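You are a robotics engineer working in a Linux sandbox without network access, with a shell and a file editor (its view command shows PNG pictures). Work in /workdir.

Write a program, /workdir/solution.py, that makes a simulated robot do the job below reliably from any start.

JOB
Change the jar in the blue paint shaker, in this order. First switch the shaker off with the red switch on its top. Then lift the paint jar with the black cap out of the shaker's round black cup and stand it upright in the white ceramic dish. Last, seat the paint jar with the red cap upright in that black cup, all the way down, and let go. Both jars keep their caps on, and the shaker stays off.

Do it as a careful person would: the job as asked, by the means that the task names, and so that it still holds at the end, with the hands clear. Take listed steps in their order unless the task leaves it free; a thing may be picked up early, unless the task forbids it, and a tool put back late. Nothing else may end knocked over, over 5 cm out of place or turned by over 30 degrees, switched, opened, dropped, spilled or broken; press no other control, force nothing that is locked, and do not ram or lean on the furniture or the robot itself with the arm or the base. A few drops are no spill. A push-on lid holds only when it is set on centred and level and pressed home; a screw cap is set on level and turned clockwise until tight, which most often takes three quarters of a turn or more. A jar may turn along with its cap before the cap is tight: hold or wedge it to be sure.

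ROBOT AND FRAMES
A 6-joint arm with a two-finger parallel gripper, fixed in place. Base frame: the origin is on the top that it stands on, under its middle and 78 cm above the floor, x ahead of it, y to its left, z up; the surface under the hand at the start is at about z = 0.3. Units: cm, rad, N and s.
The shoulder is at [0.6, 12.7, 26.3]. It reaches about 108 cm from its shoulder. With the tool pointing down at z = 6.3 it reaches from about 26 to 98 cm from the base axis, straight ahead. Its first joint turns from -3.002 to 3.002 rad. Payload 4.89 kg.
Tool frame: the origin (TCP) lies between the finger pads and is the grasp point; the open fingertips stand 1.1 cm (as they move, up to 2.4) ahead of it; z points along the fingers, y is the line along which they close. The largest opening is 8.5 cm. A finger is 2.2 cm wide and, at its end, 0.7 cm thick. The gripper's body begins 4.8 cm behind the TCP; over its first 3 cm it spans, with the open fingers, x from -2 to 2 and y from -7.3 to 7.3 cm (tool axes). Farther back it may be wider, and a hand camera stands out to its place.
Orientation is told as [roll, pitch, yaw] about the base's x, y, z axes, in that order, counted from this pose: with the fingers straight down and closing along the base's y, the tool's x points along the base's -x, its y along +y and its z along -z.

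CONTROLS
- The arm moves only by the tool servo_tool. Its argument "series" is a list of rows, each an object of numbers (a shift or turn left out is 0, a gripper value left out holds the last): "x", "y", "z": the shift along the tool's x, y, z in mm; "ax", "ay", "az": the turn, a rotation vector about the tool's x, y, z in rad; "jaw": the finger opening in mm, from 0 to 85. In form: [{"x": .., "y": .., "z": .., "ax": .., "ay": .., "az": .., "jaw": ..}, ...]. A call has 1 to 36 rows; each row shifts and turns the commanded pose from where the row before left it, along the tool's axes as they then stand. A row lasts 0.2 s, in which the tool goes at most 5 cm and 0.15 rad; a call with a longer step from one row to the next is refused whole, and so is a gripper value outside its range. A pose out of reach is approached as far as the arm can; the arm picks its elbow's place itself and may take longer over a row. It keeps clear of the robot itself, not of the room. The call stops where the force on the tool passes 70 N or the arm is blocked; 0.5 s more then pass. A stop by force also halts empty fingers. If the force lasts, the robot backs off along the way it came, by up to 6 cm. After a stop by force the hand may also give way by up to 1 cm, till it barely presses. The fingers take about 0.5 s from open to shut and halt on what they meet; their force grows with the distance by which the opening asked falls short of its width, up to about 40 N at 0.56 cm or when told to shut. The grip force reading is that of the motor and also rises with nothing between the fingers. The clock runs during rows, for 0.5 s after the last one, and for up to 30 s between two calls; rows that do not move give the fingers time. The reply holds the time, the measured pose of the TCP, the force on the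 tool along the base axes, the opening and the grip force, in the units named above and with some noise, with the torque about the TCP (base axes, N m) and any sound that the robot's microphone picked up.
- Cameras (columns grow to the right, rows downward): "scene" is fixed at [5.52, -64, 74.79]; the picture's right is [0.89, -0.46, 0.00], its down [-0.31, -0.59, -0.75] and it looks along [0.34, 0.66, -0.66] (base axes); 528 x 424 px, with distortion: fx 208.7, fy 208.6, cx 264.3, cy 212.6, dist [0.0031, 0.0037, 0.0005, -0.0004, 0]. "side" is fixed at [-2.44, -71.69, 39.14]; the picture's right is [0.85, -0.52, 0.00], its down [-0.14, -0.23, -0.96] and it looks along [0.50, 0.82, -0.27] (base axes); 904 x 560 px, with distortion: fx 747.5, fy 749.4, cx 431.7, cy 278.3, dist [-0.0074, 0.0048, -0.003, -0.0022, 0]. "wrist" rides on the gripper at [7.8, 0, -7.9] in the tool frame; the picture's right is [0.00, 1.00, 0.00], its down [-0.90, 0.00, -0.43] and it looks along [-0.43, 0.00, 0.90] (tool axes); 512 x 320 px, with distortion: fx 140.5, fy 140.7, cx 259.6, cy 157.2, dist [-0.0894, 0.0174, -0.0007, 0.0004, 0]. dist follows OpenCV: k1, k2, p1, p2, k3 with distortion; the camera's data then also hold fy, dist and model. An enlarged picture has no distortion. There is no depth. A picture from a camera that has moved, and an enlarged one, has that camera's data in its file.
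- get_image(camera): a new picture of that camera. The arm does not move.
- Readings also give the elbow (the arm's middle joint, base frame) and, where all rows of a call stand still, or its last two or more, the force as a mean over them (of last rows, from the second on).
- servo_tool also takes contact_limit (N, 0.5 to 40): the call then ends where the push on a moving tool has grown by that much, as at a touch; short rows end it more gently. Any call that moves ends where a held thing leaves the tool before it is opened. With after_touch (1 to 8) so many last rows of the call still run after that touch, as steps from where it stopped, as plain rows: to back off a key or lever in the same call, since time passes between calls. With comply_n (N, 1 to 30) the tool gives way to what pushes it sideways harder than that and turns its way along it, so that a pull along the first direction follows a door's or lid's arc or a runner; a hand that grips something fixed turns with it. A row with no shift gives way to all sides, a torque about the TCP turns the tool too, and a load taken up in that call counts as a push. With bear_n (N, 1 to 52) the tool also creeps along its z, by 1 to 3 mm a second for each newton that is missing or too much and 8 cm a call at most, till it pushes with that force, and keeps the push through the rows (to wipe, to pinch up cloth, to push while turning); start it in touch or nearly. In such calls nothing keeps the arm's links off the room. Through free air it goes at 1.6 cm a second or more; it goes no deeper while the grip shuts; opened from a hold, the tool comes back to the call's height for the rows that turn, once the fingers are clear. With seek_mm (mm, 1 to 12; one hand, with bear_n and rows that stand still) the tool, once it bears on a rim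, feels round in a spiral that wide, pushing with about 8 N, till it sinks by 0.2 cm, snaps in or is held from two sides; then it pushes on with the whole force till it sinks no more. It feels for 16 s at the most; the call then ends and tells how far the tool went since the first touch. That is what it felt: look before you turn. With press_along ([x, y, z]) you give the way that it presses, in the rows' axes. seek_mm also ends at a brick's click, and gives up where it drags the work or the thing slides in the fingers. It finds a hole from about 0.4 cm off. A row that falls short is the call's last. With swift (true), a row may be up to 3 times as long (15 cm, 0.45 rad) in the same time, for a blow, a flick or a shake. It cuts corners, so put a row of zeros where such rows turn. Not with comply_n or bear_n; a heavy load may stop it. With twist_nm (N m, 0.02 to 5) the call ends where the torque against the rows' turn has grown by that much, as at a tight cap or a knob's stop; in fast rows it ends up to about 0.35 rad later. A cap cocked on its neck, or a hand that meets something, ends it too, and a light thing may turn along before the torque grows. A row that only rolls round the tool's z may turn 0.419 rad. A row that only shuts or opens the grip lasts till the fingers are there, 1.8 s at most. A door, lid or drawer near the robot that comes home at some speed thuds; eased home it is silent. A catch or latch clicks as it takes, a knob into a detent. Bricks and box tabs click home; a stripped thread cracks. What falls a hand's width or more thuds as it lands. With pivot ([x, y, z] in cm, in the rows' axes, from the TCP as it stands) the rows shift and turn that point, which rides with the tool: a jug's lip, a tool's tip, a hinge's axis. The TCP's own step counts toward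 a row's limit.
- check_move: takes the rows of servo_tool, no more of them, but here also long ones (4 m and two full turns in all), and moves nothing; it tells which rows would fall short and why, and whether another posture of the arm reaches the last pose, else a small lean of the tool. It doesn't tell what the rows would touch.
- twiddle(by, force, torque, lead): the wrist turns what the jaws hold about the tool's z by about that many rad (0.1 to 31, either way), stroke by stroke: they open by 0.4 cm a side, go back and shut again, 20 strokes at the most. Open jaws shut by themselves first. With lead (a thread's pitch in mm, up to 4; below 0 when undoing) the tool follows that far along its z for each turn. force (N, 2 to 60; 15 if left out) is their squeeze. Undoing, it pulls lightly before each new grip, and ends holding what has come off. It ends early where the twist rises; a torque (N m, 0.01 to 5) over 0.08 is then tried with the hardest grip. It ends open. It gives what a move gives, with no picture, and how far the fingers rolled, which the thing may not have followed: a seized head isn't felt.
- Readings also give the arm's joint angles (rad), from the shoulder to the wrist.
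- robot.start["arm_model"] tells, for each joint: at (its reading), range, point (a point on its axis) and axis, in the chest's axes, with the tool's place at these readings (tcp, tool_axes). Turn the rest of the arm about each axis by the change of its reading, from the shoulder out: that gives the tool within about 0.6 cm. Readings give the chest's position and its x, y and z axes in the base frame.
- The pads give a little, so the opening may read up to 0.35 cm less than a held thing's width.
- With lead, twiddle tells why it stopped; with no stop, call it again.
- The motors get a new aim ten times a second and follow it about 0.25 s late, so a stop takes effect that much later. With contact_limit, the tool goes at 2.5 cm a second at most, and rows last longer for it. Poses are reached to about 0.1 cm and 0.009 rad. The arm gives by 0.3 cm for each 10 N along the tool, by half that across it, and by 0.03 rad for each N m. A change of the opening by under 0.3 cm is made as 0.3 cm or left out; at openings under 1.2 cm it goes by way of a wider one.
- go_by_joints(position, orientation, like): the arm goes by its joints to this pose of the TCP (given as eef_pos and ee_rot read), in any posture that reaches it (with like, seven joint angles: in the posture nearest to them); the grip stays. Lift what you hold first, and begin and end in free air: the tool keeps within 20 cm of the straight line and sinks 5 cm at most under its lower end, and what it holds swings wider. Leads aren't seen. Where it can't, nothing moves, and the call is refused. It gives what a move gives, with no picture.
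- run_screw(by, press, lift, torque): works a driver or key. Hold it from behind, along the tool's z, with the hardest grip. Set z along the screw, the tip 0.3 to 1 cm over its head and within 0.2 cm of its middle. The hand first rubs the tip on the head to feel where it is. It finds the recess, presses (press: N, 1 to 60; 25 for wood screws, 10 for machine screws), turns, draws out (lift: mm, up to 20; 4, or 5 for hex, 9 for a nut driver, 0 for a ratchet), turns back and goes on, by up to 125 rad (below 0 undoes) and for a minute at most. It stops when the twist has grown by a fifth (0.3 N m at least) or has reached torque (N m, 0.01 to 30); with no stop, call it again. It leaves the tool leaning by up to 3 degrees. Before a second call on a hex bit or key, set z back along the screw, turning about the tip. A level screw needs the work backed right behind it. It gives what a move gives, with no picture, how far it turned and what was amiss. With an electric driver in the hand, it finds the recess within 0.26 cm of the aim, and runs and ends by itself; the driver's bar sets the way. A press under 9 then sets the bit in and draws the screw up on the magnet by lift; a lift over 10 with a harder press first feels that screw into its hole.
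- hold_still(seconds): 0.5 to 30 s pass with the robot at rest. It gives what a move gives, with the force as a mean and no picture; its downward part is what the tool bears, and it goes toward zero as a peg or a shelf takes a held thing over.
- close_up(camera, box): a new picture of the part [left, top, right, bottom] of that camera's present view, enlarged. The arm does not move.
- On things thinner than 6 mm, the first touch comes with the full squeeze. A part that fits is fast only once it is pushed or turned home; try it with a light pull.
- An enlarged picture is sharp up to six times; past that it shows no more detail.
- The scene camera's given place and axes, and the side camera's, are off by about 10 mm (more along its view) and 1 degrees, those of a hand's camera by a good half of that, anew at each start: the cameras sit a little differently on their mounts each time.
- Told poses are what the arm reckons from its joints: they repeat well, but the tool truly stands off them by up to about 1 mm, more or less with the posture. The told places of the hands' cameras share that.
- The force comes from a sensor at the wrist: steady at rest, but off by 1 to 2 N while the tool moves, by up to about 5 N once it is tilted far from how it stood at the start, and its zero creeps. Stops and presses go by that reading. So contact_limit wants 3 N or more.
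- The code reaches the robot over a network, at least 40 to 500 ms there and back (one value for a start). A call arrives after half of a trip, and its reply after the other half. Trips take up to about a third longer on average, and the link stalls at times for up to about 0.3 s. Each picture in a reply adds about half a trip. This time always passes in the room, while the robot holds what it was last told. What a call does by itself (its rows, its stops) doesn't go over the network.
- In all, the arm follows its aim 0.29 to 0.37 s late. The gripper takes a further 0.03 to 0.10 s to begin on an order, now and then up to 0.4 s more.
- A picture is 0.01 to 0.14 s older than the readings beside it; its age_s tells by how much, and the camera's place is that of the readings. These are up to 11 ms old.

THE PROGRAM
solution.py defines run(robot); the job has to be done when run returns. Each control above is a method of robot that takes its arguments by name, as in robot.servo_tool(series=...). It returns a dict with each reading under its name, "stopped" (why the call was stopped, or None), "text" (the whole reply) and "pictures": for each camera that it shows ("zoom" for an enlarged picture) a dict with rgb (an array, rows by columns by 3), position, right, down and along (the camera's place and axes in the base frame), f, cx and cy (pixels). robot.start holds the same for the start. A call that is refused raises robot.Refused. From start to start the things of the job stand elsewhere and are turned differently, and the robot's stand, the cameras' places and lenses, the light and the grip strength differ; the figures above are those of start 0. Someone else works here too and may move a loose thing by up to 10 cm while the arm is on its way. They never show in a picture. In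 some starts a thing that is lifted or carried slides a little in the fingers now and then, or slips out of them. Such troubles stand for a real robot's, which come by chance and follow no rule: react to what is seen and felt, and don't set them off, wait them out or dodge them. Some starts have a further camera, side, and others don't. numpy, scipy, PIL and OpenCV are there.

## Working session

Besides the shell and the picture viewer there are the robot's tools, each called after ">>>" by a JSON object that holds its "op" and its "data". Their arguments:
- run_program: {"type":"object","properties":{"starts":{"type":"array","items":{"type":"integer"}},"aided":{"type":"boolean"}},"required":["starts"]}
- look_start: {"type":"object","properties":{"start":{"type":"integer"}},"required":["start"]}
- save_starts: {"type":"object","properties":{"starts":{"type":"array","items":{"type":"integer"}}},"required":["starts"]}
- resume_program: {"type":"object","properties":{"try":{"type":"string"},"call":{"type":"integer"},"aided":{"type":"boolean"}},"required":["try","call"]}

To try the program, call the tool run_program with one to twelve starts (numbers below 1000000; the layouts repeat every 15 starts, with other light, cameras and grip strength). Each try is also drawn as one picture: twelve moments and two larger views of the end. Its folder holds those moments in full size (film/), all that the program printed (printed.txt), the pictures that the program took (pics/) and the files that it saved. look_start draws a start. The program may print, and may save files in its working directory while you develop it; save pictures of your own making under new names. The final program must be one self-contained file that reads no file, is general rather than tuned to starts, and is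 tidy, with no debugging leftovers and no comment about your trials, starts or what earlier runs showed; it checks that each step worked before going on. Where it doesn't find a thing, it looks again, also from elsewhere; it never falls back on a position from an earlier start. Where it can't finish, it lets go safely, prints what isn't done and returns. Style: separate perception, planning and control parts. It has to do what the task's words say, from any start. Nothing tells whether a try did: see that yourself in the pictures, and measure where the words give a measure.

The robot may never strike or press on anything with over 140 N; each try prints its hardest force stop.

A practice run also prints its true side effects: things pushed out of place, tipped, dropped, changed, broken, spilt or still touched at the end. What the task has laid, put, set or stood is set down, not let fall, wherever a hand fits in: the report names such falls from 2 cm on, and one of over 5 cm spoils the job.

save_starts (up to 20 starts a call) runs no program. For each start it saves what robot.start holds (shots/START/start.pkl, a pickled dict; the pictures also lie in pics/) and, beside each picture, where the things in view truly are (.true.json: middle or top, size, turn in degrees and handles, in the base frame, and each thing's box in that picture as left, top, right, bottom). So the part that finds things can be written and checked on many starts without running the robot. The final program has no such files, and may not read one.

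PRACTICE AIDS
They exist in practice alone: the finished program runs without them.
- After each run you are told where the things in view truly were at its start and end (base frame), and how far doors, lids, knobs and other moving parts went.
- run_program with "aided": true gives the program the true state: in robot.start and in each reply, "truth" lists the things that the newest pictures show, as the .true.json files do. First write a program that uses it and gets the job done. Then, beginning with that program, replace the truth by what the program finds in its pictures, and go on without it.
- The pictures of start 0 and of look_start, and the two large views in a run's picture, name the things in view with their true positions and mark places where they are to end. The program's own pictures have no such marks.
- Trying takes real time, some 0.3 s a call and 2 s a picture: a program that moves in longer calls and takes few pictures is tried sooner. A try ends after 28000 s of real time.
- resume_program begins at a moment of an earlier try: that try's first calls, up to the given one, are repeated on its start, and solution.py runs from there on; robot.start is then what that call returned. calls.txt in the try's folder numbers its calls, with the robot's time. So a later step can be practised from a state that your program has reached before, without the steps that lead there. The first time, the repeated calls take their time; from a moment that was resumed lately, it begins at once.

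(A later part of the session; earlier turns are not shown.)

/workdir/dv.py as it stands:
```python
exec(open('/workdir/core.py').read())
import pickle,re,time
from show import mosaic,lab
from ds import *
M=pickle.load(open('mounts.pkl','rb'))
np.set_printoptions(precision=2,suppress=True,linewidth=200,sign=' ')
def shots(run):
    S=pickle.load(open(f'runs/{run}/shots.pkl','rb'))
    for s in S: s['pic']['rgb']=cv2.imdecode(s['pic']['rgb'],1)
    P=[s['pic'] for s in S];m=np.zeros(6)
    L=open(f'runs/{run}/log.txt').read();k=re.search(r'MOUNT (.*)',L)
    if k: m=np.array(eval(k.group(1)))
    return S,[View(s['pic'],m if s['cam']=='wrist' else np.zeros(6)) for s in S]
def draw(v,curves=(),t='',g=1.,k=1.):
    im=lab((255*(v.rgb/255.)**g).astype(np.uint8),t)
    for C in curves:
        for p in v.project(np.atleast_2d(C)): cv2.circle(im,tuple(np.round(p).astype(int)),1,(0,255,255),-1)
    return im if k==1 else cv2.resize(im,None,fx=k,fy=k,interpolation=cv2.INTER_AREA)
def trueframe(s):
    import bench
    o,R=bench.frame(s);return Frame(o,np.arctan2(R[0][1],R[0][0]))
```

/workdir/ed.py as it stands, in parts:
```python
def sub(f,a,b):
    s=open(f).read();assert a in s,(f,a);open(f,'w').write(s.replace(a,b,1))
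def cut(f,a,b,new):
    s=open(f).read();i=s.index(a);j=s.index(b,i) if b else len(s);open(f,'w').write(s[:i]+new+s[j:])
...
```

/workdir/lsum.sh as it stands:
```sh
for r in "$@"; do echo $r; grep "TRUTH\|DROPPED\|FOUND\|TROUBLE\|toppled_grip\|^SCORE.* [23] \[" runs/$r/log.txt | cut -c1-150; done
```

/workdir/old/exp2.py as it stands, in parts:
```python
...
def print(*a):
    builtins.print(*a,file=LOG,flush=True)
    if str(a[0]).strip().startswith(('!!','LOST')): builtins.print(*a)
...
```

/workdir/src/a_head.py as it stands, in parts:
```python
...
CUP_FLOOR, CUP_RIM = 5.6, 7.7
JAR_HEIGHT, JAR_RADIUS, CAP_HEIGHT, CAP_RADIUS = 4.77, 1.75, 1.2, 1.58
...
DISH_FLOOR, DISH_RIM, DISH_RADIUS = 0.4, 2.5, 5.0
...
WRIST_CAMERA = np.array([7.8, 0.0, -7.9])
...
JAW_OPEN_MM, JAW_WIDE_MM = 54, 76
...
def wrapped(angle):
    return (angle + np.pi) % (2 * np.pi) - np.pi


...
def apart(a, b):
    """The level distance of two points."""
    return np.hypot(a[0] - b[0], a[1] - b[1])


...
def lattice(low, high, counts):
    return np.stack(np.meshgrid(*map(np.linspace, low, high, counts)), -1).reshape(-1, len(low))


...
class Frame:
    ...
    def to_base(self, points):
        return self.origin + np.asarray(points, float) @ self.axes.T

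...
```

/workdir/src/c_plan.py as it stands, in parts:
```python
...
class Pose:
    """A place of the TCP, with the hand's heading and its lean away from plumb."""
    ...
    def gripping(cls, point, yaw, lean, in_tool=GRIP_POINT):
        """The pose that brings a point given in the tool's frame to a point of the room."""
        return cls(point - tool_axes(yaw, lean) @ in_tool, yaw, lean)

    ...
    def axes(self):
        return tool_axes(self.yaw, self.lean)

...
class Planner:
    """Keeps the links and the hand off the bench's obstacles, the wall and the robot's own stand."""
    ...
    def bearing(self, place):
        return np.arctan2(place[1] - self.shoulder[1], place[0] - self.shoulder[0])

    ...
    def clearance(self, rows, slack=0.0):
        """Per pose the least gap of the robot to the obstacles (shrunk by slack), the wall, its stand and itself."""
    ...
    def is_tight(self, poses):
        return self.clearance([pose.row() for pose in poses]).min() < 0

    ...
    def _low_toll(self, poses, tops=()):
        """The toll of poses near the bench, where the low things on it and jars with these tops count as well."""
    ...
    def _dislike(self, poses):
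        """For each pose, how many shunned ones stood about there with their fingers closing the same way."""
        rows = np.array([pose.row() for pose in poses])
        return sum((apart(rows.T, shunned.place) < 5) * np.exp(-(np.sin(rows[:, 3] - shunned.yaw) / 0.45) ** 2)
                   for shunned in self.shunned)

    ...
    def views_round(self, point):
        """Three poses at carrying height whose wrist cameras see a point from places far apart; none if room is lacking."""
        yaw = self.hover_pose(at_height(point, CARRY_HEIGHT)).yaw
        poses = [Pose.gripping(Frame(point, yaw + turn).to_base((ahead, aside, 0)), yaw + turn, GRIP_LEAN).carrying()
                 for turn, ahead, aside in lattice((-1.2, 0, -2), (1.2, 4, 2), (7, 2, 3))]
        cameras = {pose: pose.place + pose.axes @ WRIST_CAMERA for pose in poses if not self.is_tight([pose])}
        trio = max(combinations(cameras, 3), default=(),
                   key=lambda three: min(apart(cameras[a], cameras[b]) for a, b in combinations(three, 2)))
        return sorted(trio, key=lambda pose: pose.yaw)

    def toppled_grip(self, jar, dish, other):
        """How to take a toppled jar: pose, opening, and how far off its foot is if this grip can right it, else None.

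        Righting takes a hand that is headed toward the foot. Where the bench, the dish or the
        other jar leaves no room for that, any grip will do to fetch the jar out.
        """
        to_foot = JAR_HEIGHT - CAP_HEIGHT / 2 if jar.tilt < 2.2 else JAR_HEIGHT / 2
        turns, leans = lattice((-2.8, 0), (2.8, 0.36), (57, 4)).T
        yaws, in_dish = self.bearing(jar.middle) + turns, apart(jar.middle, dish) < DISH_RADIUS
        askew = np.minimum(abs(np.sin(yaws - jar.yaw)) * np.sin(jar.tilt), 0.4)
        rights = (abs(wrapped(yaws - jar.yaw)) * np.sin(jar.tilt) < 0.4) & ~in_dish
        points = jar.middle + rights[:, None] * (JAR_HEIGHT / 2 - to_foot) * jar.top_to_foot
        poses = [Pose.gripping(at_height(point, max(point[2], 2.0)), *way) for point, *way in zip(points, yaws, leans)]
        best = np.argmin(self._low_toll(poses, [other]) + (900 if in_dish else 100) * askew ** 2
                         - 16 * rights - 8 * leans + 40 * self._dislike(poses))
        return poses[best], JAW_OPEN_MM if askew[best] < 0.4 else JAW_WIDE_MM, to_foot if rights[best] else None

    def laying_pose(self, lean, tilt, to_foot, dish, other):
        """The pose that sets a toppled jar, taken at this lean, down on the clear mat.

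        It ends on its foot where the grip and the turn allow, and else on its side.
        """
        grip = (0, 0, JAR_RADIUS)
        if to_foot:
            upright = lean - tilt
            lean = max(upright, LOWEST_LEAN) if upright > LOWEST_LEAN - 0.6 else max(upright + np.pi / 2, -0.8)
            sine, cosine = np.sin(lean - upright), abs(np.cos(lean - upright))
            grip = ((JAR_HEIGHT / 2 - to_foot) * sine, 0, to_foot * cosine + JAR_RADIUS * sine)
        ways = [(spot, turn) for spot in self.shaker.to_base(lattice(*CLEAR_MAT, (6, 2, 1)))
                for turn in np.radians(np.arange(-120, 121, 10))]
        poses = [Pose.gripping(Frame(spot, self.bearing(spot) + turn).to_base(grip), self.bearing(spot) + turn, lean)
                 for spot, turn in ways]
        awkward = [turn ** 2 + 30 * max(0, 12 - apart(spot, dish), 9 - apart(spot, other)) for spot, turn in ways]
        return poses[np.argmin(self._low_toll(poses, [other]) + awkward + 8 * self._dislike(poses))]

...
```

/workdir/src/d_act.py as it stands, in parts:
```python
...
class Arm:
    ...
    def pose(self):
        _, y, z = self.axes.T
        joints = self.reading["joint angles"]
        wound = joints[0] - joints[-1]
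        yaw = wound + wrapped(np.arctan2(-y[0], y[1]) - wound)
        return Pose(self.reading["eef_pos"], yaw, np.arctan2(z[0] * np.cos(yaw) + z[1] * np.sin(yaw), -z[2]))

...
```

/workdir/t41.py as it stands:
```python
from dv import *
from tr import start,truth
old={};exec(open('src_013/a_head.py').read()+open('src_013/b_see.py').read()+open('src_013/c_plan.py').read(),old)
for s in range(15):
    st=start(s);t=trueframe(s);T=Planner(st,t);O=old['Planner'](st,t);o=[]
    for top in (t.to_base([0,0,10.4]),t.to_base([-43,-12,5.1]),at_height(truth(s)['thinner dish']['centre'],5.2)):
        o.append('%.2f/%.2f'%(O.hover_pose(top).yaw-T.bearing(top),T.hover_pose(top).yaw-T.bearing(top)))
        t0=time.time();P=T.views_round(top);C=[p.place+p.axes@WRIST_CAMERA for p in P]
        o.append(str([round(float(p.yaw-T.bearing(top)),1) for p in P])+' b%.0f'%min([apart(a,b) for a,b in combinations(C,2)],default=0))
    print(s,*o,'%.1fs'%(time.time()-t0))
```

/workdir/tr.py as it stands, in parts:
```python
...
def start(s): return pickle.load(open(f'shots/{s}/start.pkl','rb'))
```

```bash
cd /workdir && sh lsum.sh 019_start55 019_start52 | cut -c1-125; grep -n "was stopped" -B4 runs/019_start55/log.txt | cut -c1-170 | head -24;  grep -n "did not close" -B4 runs/019_start55/log.txt runs/019_start52/log.txt -h | cut -c1-170
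```

```text
019_start55
DROPPED black lean -0.27939255299551474 [-2.2  0.4 15.3]
!! TROUBLE the jar slipped out of the fingers
!! TROUBLE the arm was stopped on its way
TRUTH black [43.2, -70.8, 8.8] tilt 44 yaw 90 local [0.8 0.3 8.8]
SCORE 0.774 3 [46, 47, 48] black [42.88, -71.05, 8.5] [-0.11, 0.61, -0.78] [42.69, -71.88, 10.2]
FOUND black [ 42.88 -71.05   8.5 ] tilt 38 yaw 100
TRUTH black [43.2, -70.8, 8.8] tilt 44 yaw 90 local [0.8 0.3 8.8]
    toppled_grip . . [50.22  2.25  0.4 ] [ 30.9  -27.08   5.17] -> (P(42.98 -70.63 9.62 y-1.79 l0.36), 54, None)
!! TROUBLE the fingers did not close on the jar
!! TROUBLE the arm was stopped on its way
TRUTH black [43.2, -70.8, 8.8] tilt 44 yaw 90 local [0.8 0.3 8.8]
!! TROUBLE the arm was stopped on its way
TRUTH black [43.2, -70.8, 8.8] tilt 44 yaw 90 local [0.8 0.3 8.8]
!! TROUBLE the arm was stopped on its way
TRUTH black [43.2, -70.8, 8.8] tilt 44 yaw 90 local [0.8 0.3 8.8]
!! TROUBLE the arm was stopped on its way
TRUTH black [43.2, -70.8, 8.8] tilt 44 yaw 90 local [0.8 0.3 8.8]
019_start52
DROPPED black lean -0.40286208164138626 [-64.7 -12.5  15.1]
!! TROUBLE the jar slipped out of the fingers
SCORE 0.777 3 [34, 35, 36] black [37.0, -19.97, 1.83] [0.95, -0.3, -0.0] [35.55, -20.27, 1.8]
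FOUND black [ 37.   -19.97   1.83] tilt 90 yaw -18
TRUTH black [37.1, -20.2, 1.8] tilt 90 yaw -18 local [-58.4  -8.4   1.8]
    toppled_grip . . [ 19.34 -28.1    0.4 ] [ 50.24 -11.88   5.27] -> (P(35.30 -19.43 3.20 y-0.27 l0.00), 54, 4.17)
SCORE 0.848 3 [41, 42, 43] black [47.68, -21.58, 2.72] [0.0, -0.05, -1.0] [47.06, -21.09, 1.8]
FOUND black [ 47.68 -21.58   2.72] tilt 3 yaw -90
TRUTH black [47.7, -21.7, 2.5] tilt 0 yaw 0 local [-52.  -17.    2.5]
DROPPED red lean -0.4178571083005743 [-28.  -12.3  15.4]
!! TROUBLE the jar slipped out of the fingers
SCORE 0.758 3 [62, 63, 64] red [51.68, -5.96, 2.12] [0.98, -0.19, -0.04] [51.53, -5.81, 1.8]
FOUND red [51.68 -5.96  2.12] tilt 87 yaw -11
TRUTH red [51.8, -6.1, 2.1] tilt 90 yaw -9 local [-38.   -9.    2.1]
    toppled_grip . . [ 20.19 -27.66   0.4 ] [ 20.6  -27.94   6.08] -> (P(51.92 -6.30 3.25 y2.17 l0.36), 76, None)
!! TROUBLE the fingers did not close on the jar
SCORE 0.761 3 [69, 70, 71] red [51.98, -5.31, 1.97] [0.98, -0.16, -0.08] [50.8, -5.08, 1.8]
FOUND red [51.98 -5.31  1.97] tilt 85 yaw -9
TRUTH red [52.1, -5.5, 2.1] tilt 90 yaw -9 local [-37.4  -8.7   2.1]
    toppled_grip . . [ 20.19 -27.66   0.4 ] [ 20.6  -27.94   6.08] -> (P(52.39 -5.21 3.12 y-2.91 l0.36), 54, None)
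SCORE 0.781 3 [76, 77, 78] red [50.76, -18.3, 1.9] [-0.92, 0.37, -0.09] [52.09, -18.87, 1.8]
FOUND red [ 50.76 -18.3    1.9 ] tilt 85 yaw 158
TRUTH red [50.5, -18.4, 2.1] tilt 90 yaw 159 local [-47.7 -16.7   2.1]
    toppled_grip . . [ 20.19 -27.66   0.4 ] [ 20.6  -27.94   6.08] -> (P(52.84 -18.98 3.19 y-3.19 l0.36), 54, 4.17)
SCORE 0.888 3 [83, 84, 85] red [47.08, -21.42, 2.74] [-0.03, 0.0, -1.0] [46.89, -21.46, 4.6]
FOUND red [ 47.08 -21.42   2.74] tilt 2 yaw 179
TRUTH red [47.1, -21.6, 2.5] tilt 0 yaw 0 local [-52.3 -16.5   2.5]
134-  [93] servo 12  t 128.1 [42.53, -71.26, 14.83] F [0.0, 0.0, -0.4] op 5.48 0.0   
135-# travel P(42.60 -73.46 14.86 y0.10 l0.25)
136-  [95] servo 12  t 131.5 [42.63, -73.21, 14.8] F [0.0, 0.1, 0.3] op 5.48 0.0 stopped in row 12: the arm was blocked (forearm on something outside); the commanded pose
137-  [96] servo 12  t 134.6 [42.47, -71.24, 14.76] F [0.0, 0.0, -0.4] op 5.48 0.0   
138:!! TROUBLE the arm was stopped on its way
--
190-# views_from (P(42.43 -73.45 14.86 y-3.52 l0.25), P(43.08 -71.26 14.86 y-2.32 l0.25), P(40.96 -72.09 14.86 y-1.12 l0.25)) .
191-# travel P(42.43 -73.45 14.86 y-3.52 l0.25)
192-  [124] servo 21 10 t 189.6 [42.54, -73.25, 14.88] F [0.9, -0.3, 0.3] op 5.48 0.1 stopped in row 21: the force on the tool changed by as much as was asked; the comman
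193-  [125] servo 21  t 194.5 [41.04, -71.68, 14.91] F [0.1, 0.4, -0.5] op 5.48 0.1   
194:!! TROUBLE the arm was stopped on its way
--
210-# views_from (P(42.43 -73.45 14.86 y-3.52 l0.25), P(43.08 -71.26 14.86 y-2.32 l0.25), P(40.96 -72.09 14.86 y-1.12 l0.25)) .
211-# travel P(42.43 -73.45 14.86 y-3.52 l0.25)
212-  [134] servo 20 10 t 212.0 [42.63, -73.28, 14.95] F [0.2, 1.0, 0.9] op 5.48 0.4 stopped in row 20: the force on the tool changed by as much as was asked; the command
213-  [135] servo 21  t 216.9 [40.86, -71.66, 14.89] F [-0.3, 0.3, -0.5] op 5.48 0.1   
214:!! TROUBLE the arm was stopped on its way
--
230-# views_from (P(42.43 -73.45 14.86 y-3.52 l0.25), P(43.08 -71.26 14.86 y-2.32 l0.25), P(40.96 -72.09 14.86 y-1.12 l0.25)) .
231-# travel P(42.43 -73.45 14.86 y-3.52 l0.25)
232-  [144] servo 21 10 t 234.7 [42.53, -73.26, 14.91] F [0.7, 0.0, 0.2] op 5.48 0.0 stopped in row 21: the force on the tool changed by as much as was asked; the command
233-  [145] servo 21  t 239.6 [40.96, -71.6, 14.96] F [0.0, 0.7, -0.4] op 5.48 0.1   
234:!! TROUBLE the arm was stopped on its way
--
170-  [113] servo 3  t 165.5 [42.96, -70.62, 14.82] F [-0.1, 0.5, -0.4] op 5.48 0.0   
171-  [114] servo 11 8 t 168.4 [42.98, -70.6, 9.69] F [0.0, 0.6, 0.1] op 5.48 0.0   
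172-# lift black
173-  [115] servo 3  t 169.9 [43.05, -70.6, 9.71] F [2.6, -0.1, 1.2] op 4.6 44.4   
174:!! TROUBLE the fingers did not close on the jar
--
271-  [152] servo 3  t 302.3 [51.91, -6.33, 14.81] F [2.3, 0.7, -0.2] op 7.6 0.0   
272-  [153] servo 24 8 t 308.0 [51.91, -6.3, 3.26] F [2.9, 0.5, 0.6] op 7.6 0.1   
273-# lift red
274-  [154] servo 3  t 314.4 [51.93, -6.3, 3.3] F [2.3, 0.3, 0.5] op 5.48 22.7   
275:!! TROUBLE the fingers did not close on the jar
```

```bash
cd /workdir && python - <<'EOF'
from ed import *
cut(P,"        turns, leans = lattice((-2.8, 0), (2.8, 0.36), (57, 4)).T","    def laying_pose(",'''        in_dish, on_cup = apart(jar.middle, dish) < DISH_RADIUS, apart(jar.middle, self.shaker.origin) < 4
        turns, leans = lattice((-2.8, 0), (2.8, 0.36), (57, 4)).T
        yaws = self.bearing(jar.middle) + turns
        askew = abs(np.sin(yaws - jar.yaw)) * np.sin(jar.tilt)
        end_to_end = askew > 0.4
        rights = (abs(wrapped(yaws - jar.yaw)) * np.sin(jar.tilt) < 0.4) & ~in_dish
        points = jar.middle + rights[:, None] * (JAR_HEIGHT / 2 - to_foot) * jar.top_to_foot
        points[:, 2] = np.maximum(points[:, 2], CUP_RIM + 1.6 if on_cup else 2.0)
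        poses = [Pose.gripping(*way) for way in zip(points, yaws, leans)]
        awkward = 100 * np.where(end_to_end, 0.16 + in_dish + np.cos(yaws - jar.yaw) ** 2, askew ** 2) - 16 * rights
        best = np.argmin(self._low_toll(poses, [other]) + awkward - 8 * leans + 40 * self._dislike(poses))
        return poses[best], JAW_WIDE_MM if end_to_end[best] else JAW_OPEN_MM, to_foot if rights[best] else None

''')
sub(P,'''        cameras = {pose: pose.place + pose.axes @ WRIST_CAMERA for pose in poses if not self.is_tight([pose])}
''','''        room = self.clearance([pose.row() for pose in poses]) - 3 * self._dislike(poses)
        least = np.clip(np.sort(room)[-8], 1.0, 2.5)
        cameras = {pose: pose.place + pose.axes @ WRIST_CAMERA for pose, gap in zip(poses, room) if gap >= least}
''')
sub(P,"in lattice((-1.2, 0, -2), (1.2, 4, 2), (7, 2, 3))]","in lattice((-1.2, -2, -3), (1.2, 4, 3), (7, 3, 3))]")
EOF
./mk.sh src/z_dev.py src/z_drop.py && python t41.py | cut -c1-150 | sed -n '1p;3p;7,8p;11,13p;15p'; cat > t58.py <<'EOF'
from dv import *
from tr import start
for s in (0,2,7):
    t=trueframe(s);T=Planner(start(s),t);print('layout',s)
    for v in range(24,-25,-6):
        row=[]
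        for u in range(6,-61,-6):
            P=T.views_round(t.to_base([u,v,3]));C=[p.place+p.axes@WRIST_CAMERA for p in P]
            row.append('%3.0f'%min([apart(a,b) for a,b in combinations(C,2)],default=0))
        print('%4d'%v,*row)
EOF
python t58.py
```

```text
1333 core.py
0 2.09/2.09 [0.9, 2.1, 2.5] b8 0.35/-0.17 [-0.9, 0.3, 1.5] b16 0.87/0.87 [-0.5, 0.7, 1.9] b16 0.3s
2 0.17/-0.17 [-1.4, -0.6, 1.0] b15 1.05/1.05 [-0.3, 0.9, 2.1] b16 0.00/0.00 [-1.2, 0.0, 1.2] b16 0.2s
6 2.09/2.09 [0.9, 2.1, 2.5] b8 0.35/-0.17 [-0.9, 0.3, 1.5] b16 -1.75/-1.75 [-2.4, -1.6, -0.0] b15 0.1s
7 1.05/0.87 [-0.2, 1.0, 2.2] b13 0.00/-0.17 [-1.0, 0.2, 1.4] b16 -2.27/-2.27 [-2.6, -1.8, -0.2] b15 0.1s
10 0.17/-0.17 [-1.4, -0.6, 1.0] b15 1.05/1.05 [-0.5, 0.7, 1.9] b16 0.00/0.00 [-1.2, 0.0, 1.2] b16 0.2s
11 2.09/2.09 [0.9, 2.1, 2.5] b8 0.35/-0.17 [-0.9, 0.3, 1.5] b16 -2.09/-2.09 [0.6, 1.4, 2.2] b10 0.0s
12 2.09/2.09 [0.9, 2.1, 2.5] b8 0.35/-0.17 [-0.9, 0.3, 1.5] b16 -2.09/-2.09 [-2.4, -1.6, -0.0] b15 0.1s
14 0.17/-0.17 [-1.4, -0.6, 1.0] b15 1.05/1.05 [-0.3, 0.9, 2.1] b16 1.40/1.40 [0.0, 0.8, 2.0] b14 0.1s
layout 0
  24   0   0   0   0   7  11  15  14  11   6   1   0
  18   0   0   0   0   4   8   9   8   7   5   2   0
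  12   0   0   0   0   5   6   8   6   5   4   5   0
   6   0   0   0   0   5   6   8   6   7   7   6   7
   0   6   8   7   7   7   9  11  14  14  14  14  14
  -6   6  10  11  11  11  14  15  15  16  16  16  16
 -12   5   9  14  15  15  15  16  16  16  16  16  16
 -18   0  10  11  12  13  15  16  16  16  16  16  16
 -24   0   0   0   0   9   5   9  15  16  16  16  16
layout 2
  24   0   9  15  16  16  16  16  16  16  16  16  16
  18   5  11  16  16  16  16  16  16  16  16  16  16
  12   7  15  16  16  16  16  16  16  16  16  16  16
   6   7  15  16  16  16  16  16  16  16  16  16  16
   0   8  15  16  16  16  16  16  16  16  16  16  16
  -6   7  13  16  16  16  16  16  16  16  16  15  14
 -12   7  12  15  16  16  16  16  16  16  14  10   7
 -18   0  10  11  14  14  15  15  16  15   9   7   9
 -24   0   0   0   0   8   5   9  14  15   8   5   6
layout 7
  24   0   0   8  13  16  16  16  11   6   7   0   0
  18   0   0   8  13  16  16  16  15  10   8   1   0
  12   2   5   7  13  16  16  16  15  11   9   6   0
   6   6   8  11  15  16  16  16  16  15  11  11   5
   0   8  13  15  16  16  16  16  16  16  14  10   9
  -6   7  15  16  16  16  16  16  16  16  16  16  15
 -12   5  13  16  16  16  16  16  16  16  16  16  16
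 -18   0  10  11  12  13  15  15  16  16  16  16  16
 -24   0   0   0   0   9   5   9  15  16  16  16  16
```

>>> {"op": "run_program", "data": {"starts": [55,56,57,62,66,68], "aided": true}}

```text
start 55: the program ran to its end; ended at 506 s after 268 calls; force stops 0; side effects: none; picture: runs/020_start55/film.png
truly, at the start (base frame, cm): paint shaker switch middle [40.3, -65.0, 5.1], turned to 14.0 degrees (shut -14.0, open 14.0); black paint jar middle [43.3, -70.0, 7.8], turned -15.0 degrees; thinner dish middle [48.9, 1.9, 1.2], turned 20.0 degrees; red paint jar middle [31.0, -27.0, 2.5], turned 180.0 degrees; shaker well top [43.3, -70.1, 5.6], turned -12.0 degrees; red paint jar cap middle [31.0, -27.0, 4.5], turned 180.0 degrees; rear left wheel middle [47.5, -25.8, 2.5], turned to -0.0 degrees (shut 0.0, open 360.0); rear right wheel middle [47.7, -32.7, 2.5], turned to -0.0 degrees (shut 0.0, open 360.0); model fire truck middle [60.1, -29.0, 4.4], turned -179.0 degrees; wax tin middle [17.0, -20.5, 0.8], turned -180.0 degrees; pin drill middle [41.2, -45.7, 0.7], turned 180.0 degrees; rinsing jar middle [18.0, -44.0, 4.3], turned -180.0 degrees; boom middle [41.1, -54.0, 4.9], turned to 0.0 degrees (shut 0.0, open 45.0); boom rest middle [70.4, -28.8, 7.5], turned -179.0 degrees; model fire axe middle [53.8, -43.1, 0.4], turned 180.0 degrees; model fire axe middle [53.1, -43.7, 0.4], turned 180.0 degrees
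truly, at the end (base frame, cm): paint shaker switch middle [40.3, -65.0, 5.1], turned to -14.0 degrees (shut -14.0, open 14.0); black paint jar middle [48.5, 1.8, 2.6], turned 70.0 degrees; thinner dish middle [48.9, 1.9, 1.2], turned 20.0 degrees; red paint jar middle [42.8, -69.6, 7.8], turned -177.0 degrees; shaker well top [42.8, -69.8, 5.6], turned 127.0 degrees; red paint jar cap middle [42.8, -69.6, 9.8], turned -177.0 degrees; shaker cup middle [42.8, -69.8, 6.1], turned to 115866.6 degrees (shut 0.0, open 360.0); paint shaker middle [43.0, -68.4, 2.4], turned 180.0 degrees; bench lamp plug middle [32.0, -79.3, 15.0], turned 180.0 degrees; paint shaker plug middle [56.0, -79.3, 15.0], turned 180.0 degrees; model ladder middle [40.5, -59.8, 0.5], turned -179.0 degrees; paint shaker cord middle [54.3, -76.4, 3.7]; boom middle [41.1, -54.0, 4.9], turned to 0.6 degrees (shut 0.0, open 45.0); boom extension middle [45.5, -53.9, 5.0], slid to 0.0 (shut 0.0, open 15.0); bench lamp cord middle [30.0, -76.7, 3.6]; model ladder middle [40.0, -57.6, 0.5], turned -178.0 degrees
truly, parts that move: paint shaker switch turns from -14 (shut) to 14 (open) degrees: 14 at the start, -14 to 14 on the way, -14 at the end; rear left wheel turns from 0 (shut) to 360 (open) degrees: -0 at the start, -0 to -0 on the way, -0 at the end; rear right wheel turns from 0 (shut) to 360 (open) degrees: -0 at the start, -0 to -0 on the way, -0 at the end; boom turns from 0 (shut) to 45 (open) degrees: 0 at the start, 0 to 0.6 on the way, 0.6 at the end; front left wheel turns from 0 (shut) to 360 (open) degrees: -0 at the start, -0 to -0 on the way, -0 at the end; front right wheel turns from 0 (shut) to 360 (open) degrees: -0 at the start, -0 to -0 on the way, -0 at the end; shaker cup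 turns from 0 (shut) to 360 (open) degrees: 98303.4 at the start, 98303.4 to 115868 on the way, 115867 at the end; boom extension slides from 0 (shut) to 150 (open) mm: 0 at the start, 0 to 0 on the way, 0 at the end
Trying to stand the black jar in the dish: the jar slipped out of the fingers.
Trying to seat the red jar in the cup: the jar slipped out of the fingers.
Done.

start 56: the program ran to its end; ended at 539 s after 232 calls; force stops 0; side effects: none; picture: runs/020_start56/film.png
truly, at the start (base frame, cm): paint shaker switch middle [74.0, 17.9, 5.1], turned to 14.0 degrees (shut -14.0, open 14.0); black paint jar middle [75.8, 23.6, 7.8], turned 50.0 degrees; thinner dish middle [24.5, -22.9, 1.2], turned -128.0 degrees; red paint jar middle [53.7, -15.6, 2.5], turned -45.0 degrees; shaker well top [75.8, 23.6, 5.6], turned 52.0 degrees; boom rest middle [27.2, 13.6, 7.5], turned -44.0 degrees; model fire truck middle [34.6, 6.4, 4.4], turned -44.0 degrees; ladder bracket middle [42.3, 16.2, 0.5], turned 108.0 degrees; ladder bracket middle [40.5, 17.8, 0.5], turned -53.0 degrees; boom extension middle [62.6, 13.8, 5.0], slid to 0.0 (shut 0.0, open 15.0); model fire axe middle [48.9, 12.0, 0.4], turned -45.0 degrees; model fire axe middle [49.9, 11.9, 0.4], turned -45.0 degrees; ladder bracket middle [37.8, 20.3, 0.5], turned 174.0 degrees; wooden block middle [58.7, 17.7, 2.3], turned -45.0 degrees; model fire axe middle [52.1, 11.8, 0.4], turned -45.0 degrees; model fire axe middle [53.0, 11.6, 0.4], turned -45.0 degrees
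truly, at the end (base frame, cm): paint shaker switch middle [74.0, 17.9, 5.1], turned to -14.0 degrees (shut -14.0, open 14.0); black paint jar middle [24.9, -22.7, 2.6], turned -57.0 degrees; thinner dish middle [24.5, -22.9, 1.2], turned -128.0 degrees; red paint jar middle [75.6, 23.0, 7.8], turned -26.0 degrees; shaker well top [75.6, 23.0, 5.6], turned -99.0 degrees; red paint jar cap middle [75.6, 23.0, 9.8], turned -26.0 degrees; shaker cup middle [75.6, 23.0, 6.1], turned to 160505.6 degrees (shut 0.0, open 360.0); paint shaker middle [74.5, 22.2, 2.4], turned -45.0 degrees; bench lamp plug middle [90.0, 22.1, 15.0], turned -45.0 degrees; paint shaker plug middle [73.1, 39.1, 15.0], turned -45.0 degrees; model ladder middle [70.2, 14.4, 0.5], turned -44.0 degrees; paint shaker cord middle [72.2, 35.9, 3.7]; bench lamp cord middle [89.6, 18.9, 3.6]; boom middle [65.4, 10.8, 4.9], turned to 0.6 degrees (shut 0.0, open 45.0); boom extension middle [62.3, 14.0, 5.0], slid to 0.0 (shut 0.0, open 15.0); model ladder middle [69.0, 12.4, 0.5], turned -43.0 degrees
truly, parts that move: paint shaker switch turns from -14 (shut) to 14 (open) degrees: 14 at the start, -14 to 14 on the way, -14 at the end; boom extension slides from 0 (shut) to 150 (open) mm: 0 at the start, 0 to 0 on the way, 0 at the end; rear left wheel turns from 0 (shut) to 360 (open) degrees: -0 at the start, -0 to -0 on the way, -0 at the end; boom turns from 0 (shut) to 45 (open) degrees: 0 at the start, 0 to 0.6 on the way, 0.6 at the end; shaker cup turns from 0 (shut) to 360 (open) degrees: 140207 at the start, 140207 to 160506 on the way, 160506 at the end; front left wheel turns from 0 (shut) to 360 (open) degrees: -0 at the start, -0 to -0 on the way, -0 at the end; bench lamp switch turns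 from -14 (shut) to 14 (open) degrees: 14 at the start, 14 to 14 on the way, 14 at the end
Trying to stand the black jar in the dish: the jar slipped out of the fingers.
Trying to seat the red jar in the cup: the jar slipped out of the fingers.
Done.

start 57: the program ran to its end; ended at 372 s after 195 calls; force stops 0; side effects: none; picture: runs/020_start57/film.png
truly, at the start (base frame, cm): paint shaker switch middle [74.0, 17.9, 5.1], turned to 14.0 degrees (shut -14.0, open 14.0); black paint jar middle [75.8, 23.0, 7.8], turned -80.0 degrees; thinner dish middle [21.2, -29.6, 1.2], turned 75.0 degrees; red paint jar middle [53.7, -15.6, 2.5], turned -45.0 degrees; shaker well top [75.7, 23.0, 5.6], turned -77.0 degrees; cement jar cap middle [53.5, 54.9, 11.3], turned -54.0 degrees; thinner bottle cap middle [45.7, 62.6, 15.3], turned -37.0 degrees; white paint jar cap middle [53.1, 45.6, 5.6], turned -39.0 degrees; silver paint jar cap middle [43.8, 54.9, 5.6], turned -53.0 degrees; cement jar middle [53.5, 54.9, 8.9], turned -54.0 degrees; yellow paint jar cap middle [57.8, 40.9, 5.6], turned -32.0 degrees; white paint jar middle [53.1, 45.6, 3.6], turned -39.0 degrees; thinner bottle middle [45.7, 62.6, 10.9], turned -37.0 degrees; silver paint jar middle [43.8, 54.9, 3.6], turned -53.0 degrees; yellow paint jar middle [57.8, 40.9, 3.6], turned -32.0 degrees; chrome bumper middle [42.8, 28.1, 1.7], turned 48.0 degrees
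truly, at the end (base frame, cm): paint shaker switch middle [73.7, 17.7, 5.1], turned to -14.0 degrees (shut -14.0, open 14.0); black paint jar middle [21.4, -29.5, 2.6], turned 26.0 degrees; thinner dish middle [21.2, -29.6, 1.2], turned 75.0 degrees; red paint jar middle [75.3, 23.0, 7.8], turned 109.0 degrees; shaker well top [75.4, 22.9, 5.6], turned -57.0 degrees; red paint jar cap middle [75.3, 23.0, 9.8], turned 109.0 degrees; shaker cup middle [75.4, 22.9, 6.1], turned to 165946.8 degrees (shut 0.0, open 360.0); paint shaker middle [74.1, 22.0, 2.4], turned -44.0 degrees; bench lamp plug middle [90.0, 22.1, 15.0], turned -45.0 degrees; paint shaker plug middle [73.1, 39.1, 15.0], turned -45.0 degrees; model ladder middle [70.2, 14.4, 0.5], turned -44.0 degrees; paint shaker cord middle [71.9, 35.8, 3.7]; boom middle [65.7, 10.7, 4.9], turned to 0.0 degrees (shut 0.0, open 45.0); boom extension middle [62.6, 13.8, 5.0], slid to 0.0 (shut 0.0, open 15.0); bench lamp cord middle [89.6, 18.9, 3.6]; model ladder middle [69.0, 12.4, 0.5], turned -43.0 degrees
truly, parts that move: paint shaker switch turns from -14 (shut) to 14 (open) degrees: 14 at the start, -14 to 14 on the way, -14 at the end; magnifier head turns from -15 (shut) to 60 (open) degrees: -0 at the start, -0 to -0 on the way, -0 at the end; front right wheel turns from 0 (shut) to 360 (open) degrees: -0 at the start, -0 to -0 on the way, -0 at the end; rear right wheel turns from 0 (shut) to 360 (open) degrees: -0 at the start, -0 to -0 on the way, -0 at the end; rear left wheel turns from 0 (shut) to 360 (open) degrees: -0 at the start, -0 to -0 on the way, -0 at the end; boom turns from 0 (shut) to 45 (open) degrees: 0 at the start, 0 to 0 on the way, 0 at the end; boom extension slides from 0 (shut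) to 150 (open) mm: 0 at the start, 0 to 0 on the way, 0 at the end; shaker cup turns from 0 (shut) to 360 (open) degrees: 145463 at the start, 145463 to 165979 on the way, 165947 at the end
Trying to stand the black jar in the dish: the jar slipped out of the fingers.
Trying to seat the red jar in the cup: the jar slipped out of the fingers.
Done.

start 62: the program ran to its end; ended at 356 s after 204 calls; force stops 0; side effects: none; picture: runs/020_start62/film.png
truly, at the start (base frame, cm): paint shaker switch middle [40.3, -65.0, 5.1], turned to 14.0 degrees (shut -14.0, open 14.0); black paint jar middle [43.3, -70.0, 7.8], turned 3.0 degrees; thinner dish middle [54.0, 3.5, 1.2], turned -119.0 degrees; red paint jar middle [31.0, -27.0, 2.5], turned 180.0 degrees; shaker well top [43.3, -70.0, 5.6], turned 6.0 degrees; boom rest middle [70.3, -28.8, 7.5], turned -179.0 degrees; model fire truck middle [60.1, -29.0, 4.4], turned -179.0 degrees; rear left wheel middle [47.5, -25.8, 2.5], turned to -0.0 degrees (shut 0.0, open 360.0); truck cab middle [77.8, -28.7, 6.1], turned -179.0 degrees; rear right wheel middle [47.7, -32.7, 2.5], turned to -0.0 degrees (shut 0.0, open 360.0); front left wheel middle [75.4, -24.5, 2.5], turned to -0.0 degrees (shut 0.0, open 360.0); front right wheel middle [75.6, -33.0, 2.5], turned to -0.0 degrees (shut 0.0, open 360.0); magnifier head middle [91.8, -30.2, 47.4], turned to -0.0 degrees (shut -15.0, open 60.0); headlight bezel middle [62.2, -47.6, 0.6], turned -165.0 degrees; headlight bezel middle [60.0, -48.8, 0.6], turned 155.0 degrees; red paint jar cap middle [31.0, -27.0, 4.5], turned 180.0 degrees
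truly, at the end (base frame, cm): paint shaker switch middle [40.3, -65.0, 5.1], turned to -14.0 degrees (shut -14.0, open 14.0); black paint jar middle [53.9, 3.6, 2.6], turned -67.0 degrees; thinner dish middle [54.0, 3.5, 1.2], turned -119.0 degrees; red paint jar middle [43.2, -70.0, 7.8], turned -143.0 degrees; shaker well top [43.3, -69.9, 5.6], turned 16.0 degrees; red paint jar cap middle [43.2, -70.0, 9.8], turned -143.0 degrees; shaker cup middle [43.3, -69.9, 6.1], turned to 79756.5 degrees (shut 0.0, open 360.0); paint shaker middle [43.0, -68.4, 2.4], turned 180.0 degrees; bench lamp plug middle [32.0, -79.3, 15.0], turned 180.0 degrees; paint shaker plug middle [56.0, -79.3, 15.0], turned 180.0 degrees; paint shaker cord middle [54.3, -76.5, 3.7]; model ladder middle [40.5, -59.8, 0.5], turned -179.0 degrees; boom middle [41.1, -54.0, 4.9], turned to 0.0 degrees (shut 0.0, open 45.0); boom extension middle [45.5, -54.0, 5.0], slid to 0.0 (shut 0.0, open 15.0); bench lamp cord middle [29.9, -76.7, 3.6]; model ladder middle [40.0, -57.6, 0.5], turned -178.0 degrees
truly, parts that move: paint shaker switch turns from -14 (shut) to 14 (open) degrees: 14 at the start, -14 to 14 on the way, -14 at the end; rear left wheel turns from 0 (shut) to 360 (open) degrees: -0 at the start, -0 to -0 on the way, -0 at the end; rear right wheel turns from 0 (shut) to 360 (open) degrees: -0 at the start, -0.2 to -0 on the way, -0.2 at the end; front left wheel turns from 0 (shut) to 360 (open) degrees: -0 at the start, -0 to -0 on the way, 0 at the end; front right wheel turns from 0 (shut) to 360 (open) degrees: -0 at the start, -0.3 to -0 on the way, -0.3 at the end; magnifier head turns from -15 (shut) to 60 (open) degrees: -0 at the start, -0 to -0 on the way, -0 at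 the end; boom extension slides from 0 (shut) to 150 (open) mm: 0 at the start, 0 to 0 on the way, 0 at the end; shaker cup turns from 0 (shut) to 360 (open) degrees: 61907.5 at the start, 61907.5 to 79757.6 on the way, 79756.5 at the end
Trying to stand the black jar in the dish: the jar slipped out of the fingers.
Trying to seat the red jar in the cup: the jar slipped out of the fingers.
Trying to seat the red jar in the cup: the hand met something.
Done.

start 66: the program ran to its end; ended at 468 s after 243 calls; force stops 0; side effects: none; picture: runs/020_start66/film.png
truly, at the start (base frame, cm): paint shaker switch middle [74.0, 17.9, 5.1], turned to 14.0 degrees (shut -14.0, open 14.0); black paint jar middle [75.6, 23.7, 7.8], turned 86.0 degrees; thinner dish middle [23.0, -28.9, 1.2], turned 52.0 degrees; red paint jar middle [53.7, -15.6, 2.5], turned -45.0 degrees; shaker well top [75.7, 23.6, 5.6], turned 88.0 degrees; magnifier head middle [13.0, 29.7, 47.4], turned to -0.0 degrees (shut -15.0, open 60.0); boom rest middle [27.2, 13.6, 7.5], turned -44.0 degrees; chrome bumper middle [42.8, 28.1, 1.7], turned 48.0 degrees; headlight bezel middle [48.6, 20.4, 0.6], turned -70.0 degrees; paper towel middle [41.5, 26.8, 0.3], its own corners [[24.7, 28.4, 0.3], [44.3, 10.3, 0.7], [58.7, 24.8, 0.3], [38.6, 43.5, 0.3]], 100% lying open; model fire truck middle [34.6, 6.4, 4.4], turned -44.0 degrees; boom extension middle [62.6, 13.8, 5.0], slid to 0.0 (shut 0.0, open 15.0); paper towel middle [42.2, 28.9, 0.4], its own corners [[25.8, 31.9, 0.4], [43.8, 11.7, 0.4], [58.9, 25.6, 0.4], [39.8, 46.5, 0.3]], 100% lying open; wooden block middle [58.7, 17.7, 2.3], turned -45.0 degrees; truck cab middle [21.8, 18.7, 6.1], turned -44.0 degrees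; yellow paint jar cap middle [57.8, 40.9, 5.6], turned -32.0 degrees
truly, at the end (base frame, cm): paint shaker switch middle [74.0, 17.9, 5.1], turned to -14.0 degrees (shut -14.0, open 14.0); black paint jar middle [23.4, -28.8, 2.6], turned 39.0 degrees; thinner dish middle [23.0, -28.9, 1.2], turned 52.0 degrees; red paint jar middle [75.6, 23.5, 7.8], turned 63.0 degrees; shaker well top [75.5, 23.6, 5.6], turned 114.0 degrees; red paint jar cap middle [75.6, 23.5, 9.8], turned 63.0 degrees; shaker cup middle [75.5, 23.6, 6.1], turned to 88359.3 degrees (shut 0.0, open 360.0); paint shaker middle [74.5, 22.2, 2.4], turned -45.0 degrees; bench lamp plug middle [90.0, 22.1, 15.0], turned -45.0 degrees; paint shaker plug middle [73.1, 39.1, 15.0], turned -45.0 degrees; paint shaker cord middle [72.2, 35.9, 3.7]; model ladder middle [70.2, 14.4, 0.5], turned -44.0 degrees; bench lamp cord middle [89.6, 18.9, 3.6]; boom middle [65.7, 10.7, 4.9], turned to 0.0 degrees (shut 0.0, open 45.0); boom extension middle [62.6, 13.8, 5.0], slid to 0.0 (shut 0.0, open 15.0); model ladder middle [69.0, 12.4, 0.5], turned -43.0 degrees
truly, parts that move: paint shaker switch turns from -14 (shut) to 14 (open) degrees: 14 at the start, -14 to 14 on the way, -14 at the end; magnifier head turns from -15 (shut) to 60 (open) degrees: -0 at the start, -0 to -0 on the way, -0 at the end; boom extension slides from 0 (shut) to 150 (open) mm: 0 at the start, 0 to 0 on the way, 0 at the end; rear left wheel turns from 0 (shut) to 360 (open) degrees: -0 at the start, -0 to -0 on the way, -0 at the end; shaker cup turns from 0 (shut) to 360 (open) degrees: 69917.4 at the start, 69917.4 to 88361.5 on the way, 88359.3 at the end; boom turns from 0 (shut) to 45 (open) degrees: 0 at the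 start, 0 to 0 on the way, 0 at the end; bench lamp switch turns from -14 (shut) to 14 (open) degrees: 14 at the start, 14 to 14 on the way, 14 at the end; rear right wheel turns from 0 (shut) to 360 (open) degrees: -0 at the start, -0 to -0 on the way, -0 at the end
Trying to stand the black jar in the dish: the jar slipped out of the fingers.
Trying to stand the black jar in the dish: the jar slipped out of the fingers.
Trying to seat the red jar in the cup: the jar slipped out of the fingers.
Done.

start 68: the program ran to its end; ended at 451 s after 225 calls; force stops 0; side effects: none; picture: runs/020_start68/film.png
truly, at the start (base frame, cm): paint shaker switch middle [74.0, 17.9, 5.1], turned to 14.0 degrees (shut -14.0, open 14.0); black paint jar middle [75.7, 23.7, 7.8], turned 67.0 degrees; thinner dish middle [30.1, -33.4, 1.2], turned 98.0 degrees; red paint jar middle [53.7, -15.5, 2.5], turned -45.0 degrees; shaker well top [75.8, 23.6, 5.6], turned 69.0 degrees; red paint jar cap middle [53.7, -15.5, 4.5], turned -45.0 degrees; rinsing jar middle [75.0, -12.7, 4.3], turned -45.0 degrees; stirring stick middle [83.7, -2.3, 6.8], turned -41.0 degrees; stirring stick middle [84.7, -3.0, 6.6], turned -45.0 degrees; stirring stick middle [85.3, -4.0, 6.8], turned -49.0 degrees; boom turntable middle [73.2, 3.2, 3.0], turned -45.0 degrees; boom middle [65.7, 10.7, 4.9], turned to 0.0 degrees (shut 0.0, open 45.0); wooden stand middle [73.2, 3.2, 1.4], turned -45.0 degrees; pin drill middle [59.7, 4.8, 0.7], turned -45.0 degrees; mixing cup middle [73.6, -28.3, 2.1], turned -45.0 degrees; brush pot middle [83.4, -4.2, 4.3], turned -45.0 degrees
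truly, at the end (base frame, cm): paint shaker switch middle [74.0, 17.9, 5.1], turned to -14.0 degrees (shut -14.0, open 14.0); black paint jar middle [30.0, -33.3, 2.6], turned -81.0 degrees; thinner dish middle [30.1, -33.4, 1.2], turned 98.0 degrees; red paint jar middle [75.5, 23.6, 7.8], turned 91.0 degrees; shaker well top [75.5, 23.6, 5.6], turned 118.0 degrees; red paint jar cap middle [75.5, 23.6, 9.8], turned 91.0 degrees; shaker cup middle [75.5, 23.6, 6.1], turned to 93403.4 degrees (shut 0.0, open 360.0); paint shaker middle [74.5, 22.2, 2.4], turned -45.0 degrees; bench lamp plug middle [90.0, 22.2, 15.0], turned -45.0 degrees; paint shaker plug middle [73.0, 39.1, 15.0], turned -45.0 degrees; paint shaker cord middle [72.2, 35.9, 3.7]; model ladder middle [70.2, 14.4, 0.5], turned -44.0 degrees; bench lamp cord middle [89.6, 18.9, 3.6]; boom middle [65.7, 10.7, 4.9], turned to 0.0 degrees (shut 0.0, open 45.0); boom extension middle [62.6, 13.8, 5.0], slid to 0.0 (shut 0.0, open 15.0); model ladder middle [69.0, 12.5, 0.5], turned -43.0 degrees
truly, parts that move: paint shaker switch turns from -14 (shut) to 14 (open) degrees: 14 at the start, -14 to 14 on the way, -14 at the end; boom turns from 0 (shut) to 45 (open) degrees: 0 at the start, 0 to 0 on the way, 0 at the end; rear left wheel turns from 0 (shut) to 360 (open) degrees: -0 at the start, -0 to -0 on the way, -0 at the end; shaker cup turns from 0 (shut) to 360 (open) degrees: 74327.4 at the start, 74327.4 to 93403.5 on the way, 93403.4 at the end; boom extension slides from 0 (shut) to 150 (open) mm: 0 at the start, 0 to 0 on the way, 0 at the end; bench lamp switch turns from -14 (shut) to 14 (open) degrees: 14 at the start, 14 to 14 on the way, 14 at the end; rear right wheel turns from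 0 (shut) to 360 (open) degrees: -0 at the start, -0 to -0 on the way, -0 at the end
Trying to stand the black jar in the dish: the jar slipped out of the fingers.
Trying to seat the red jar in the cup: the jar slipped out of the fingers.
Done.
```

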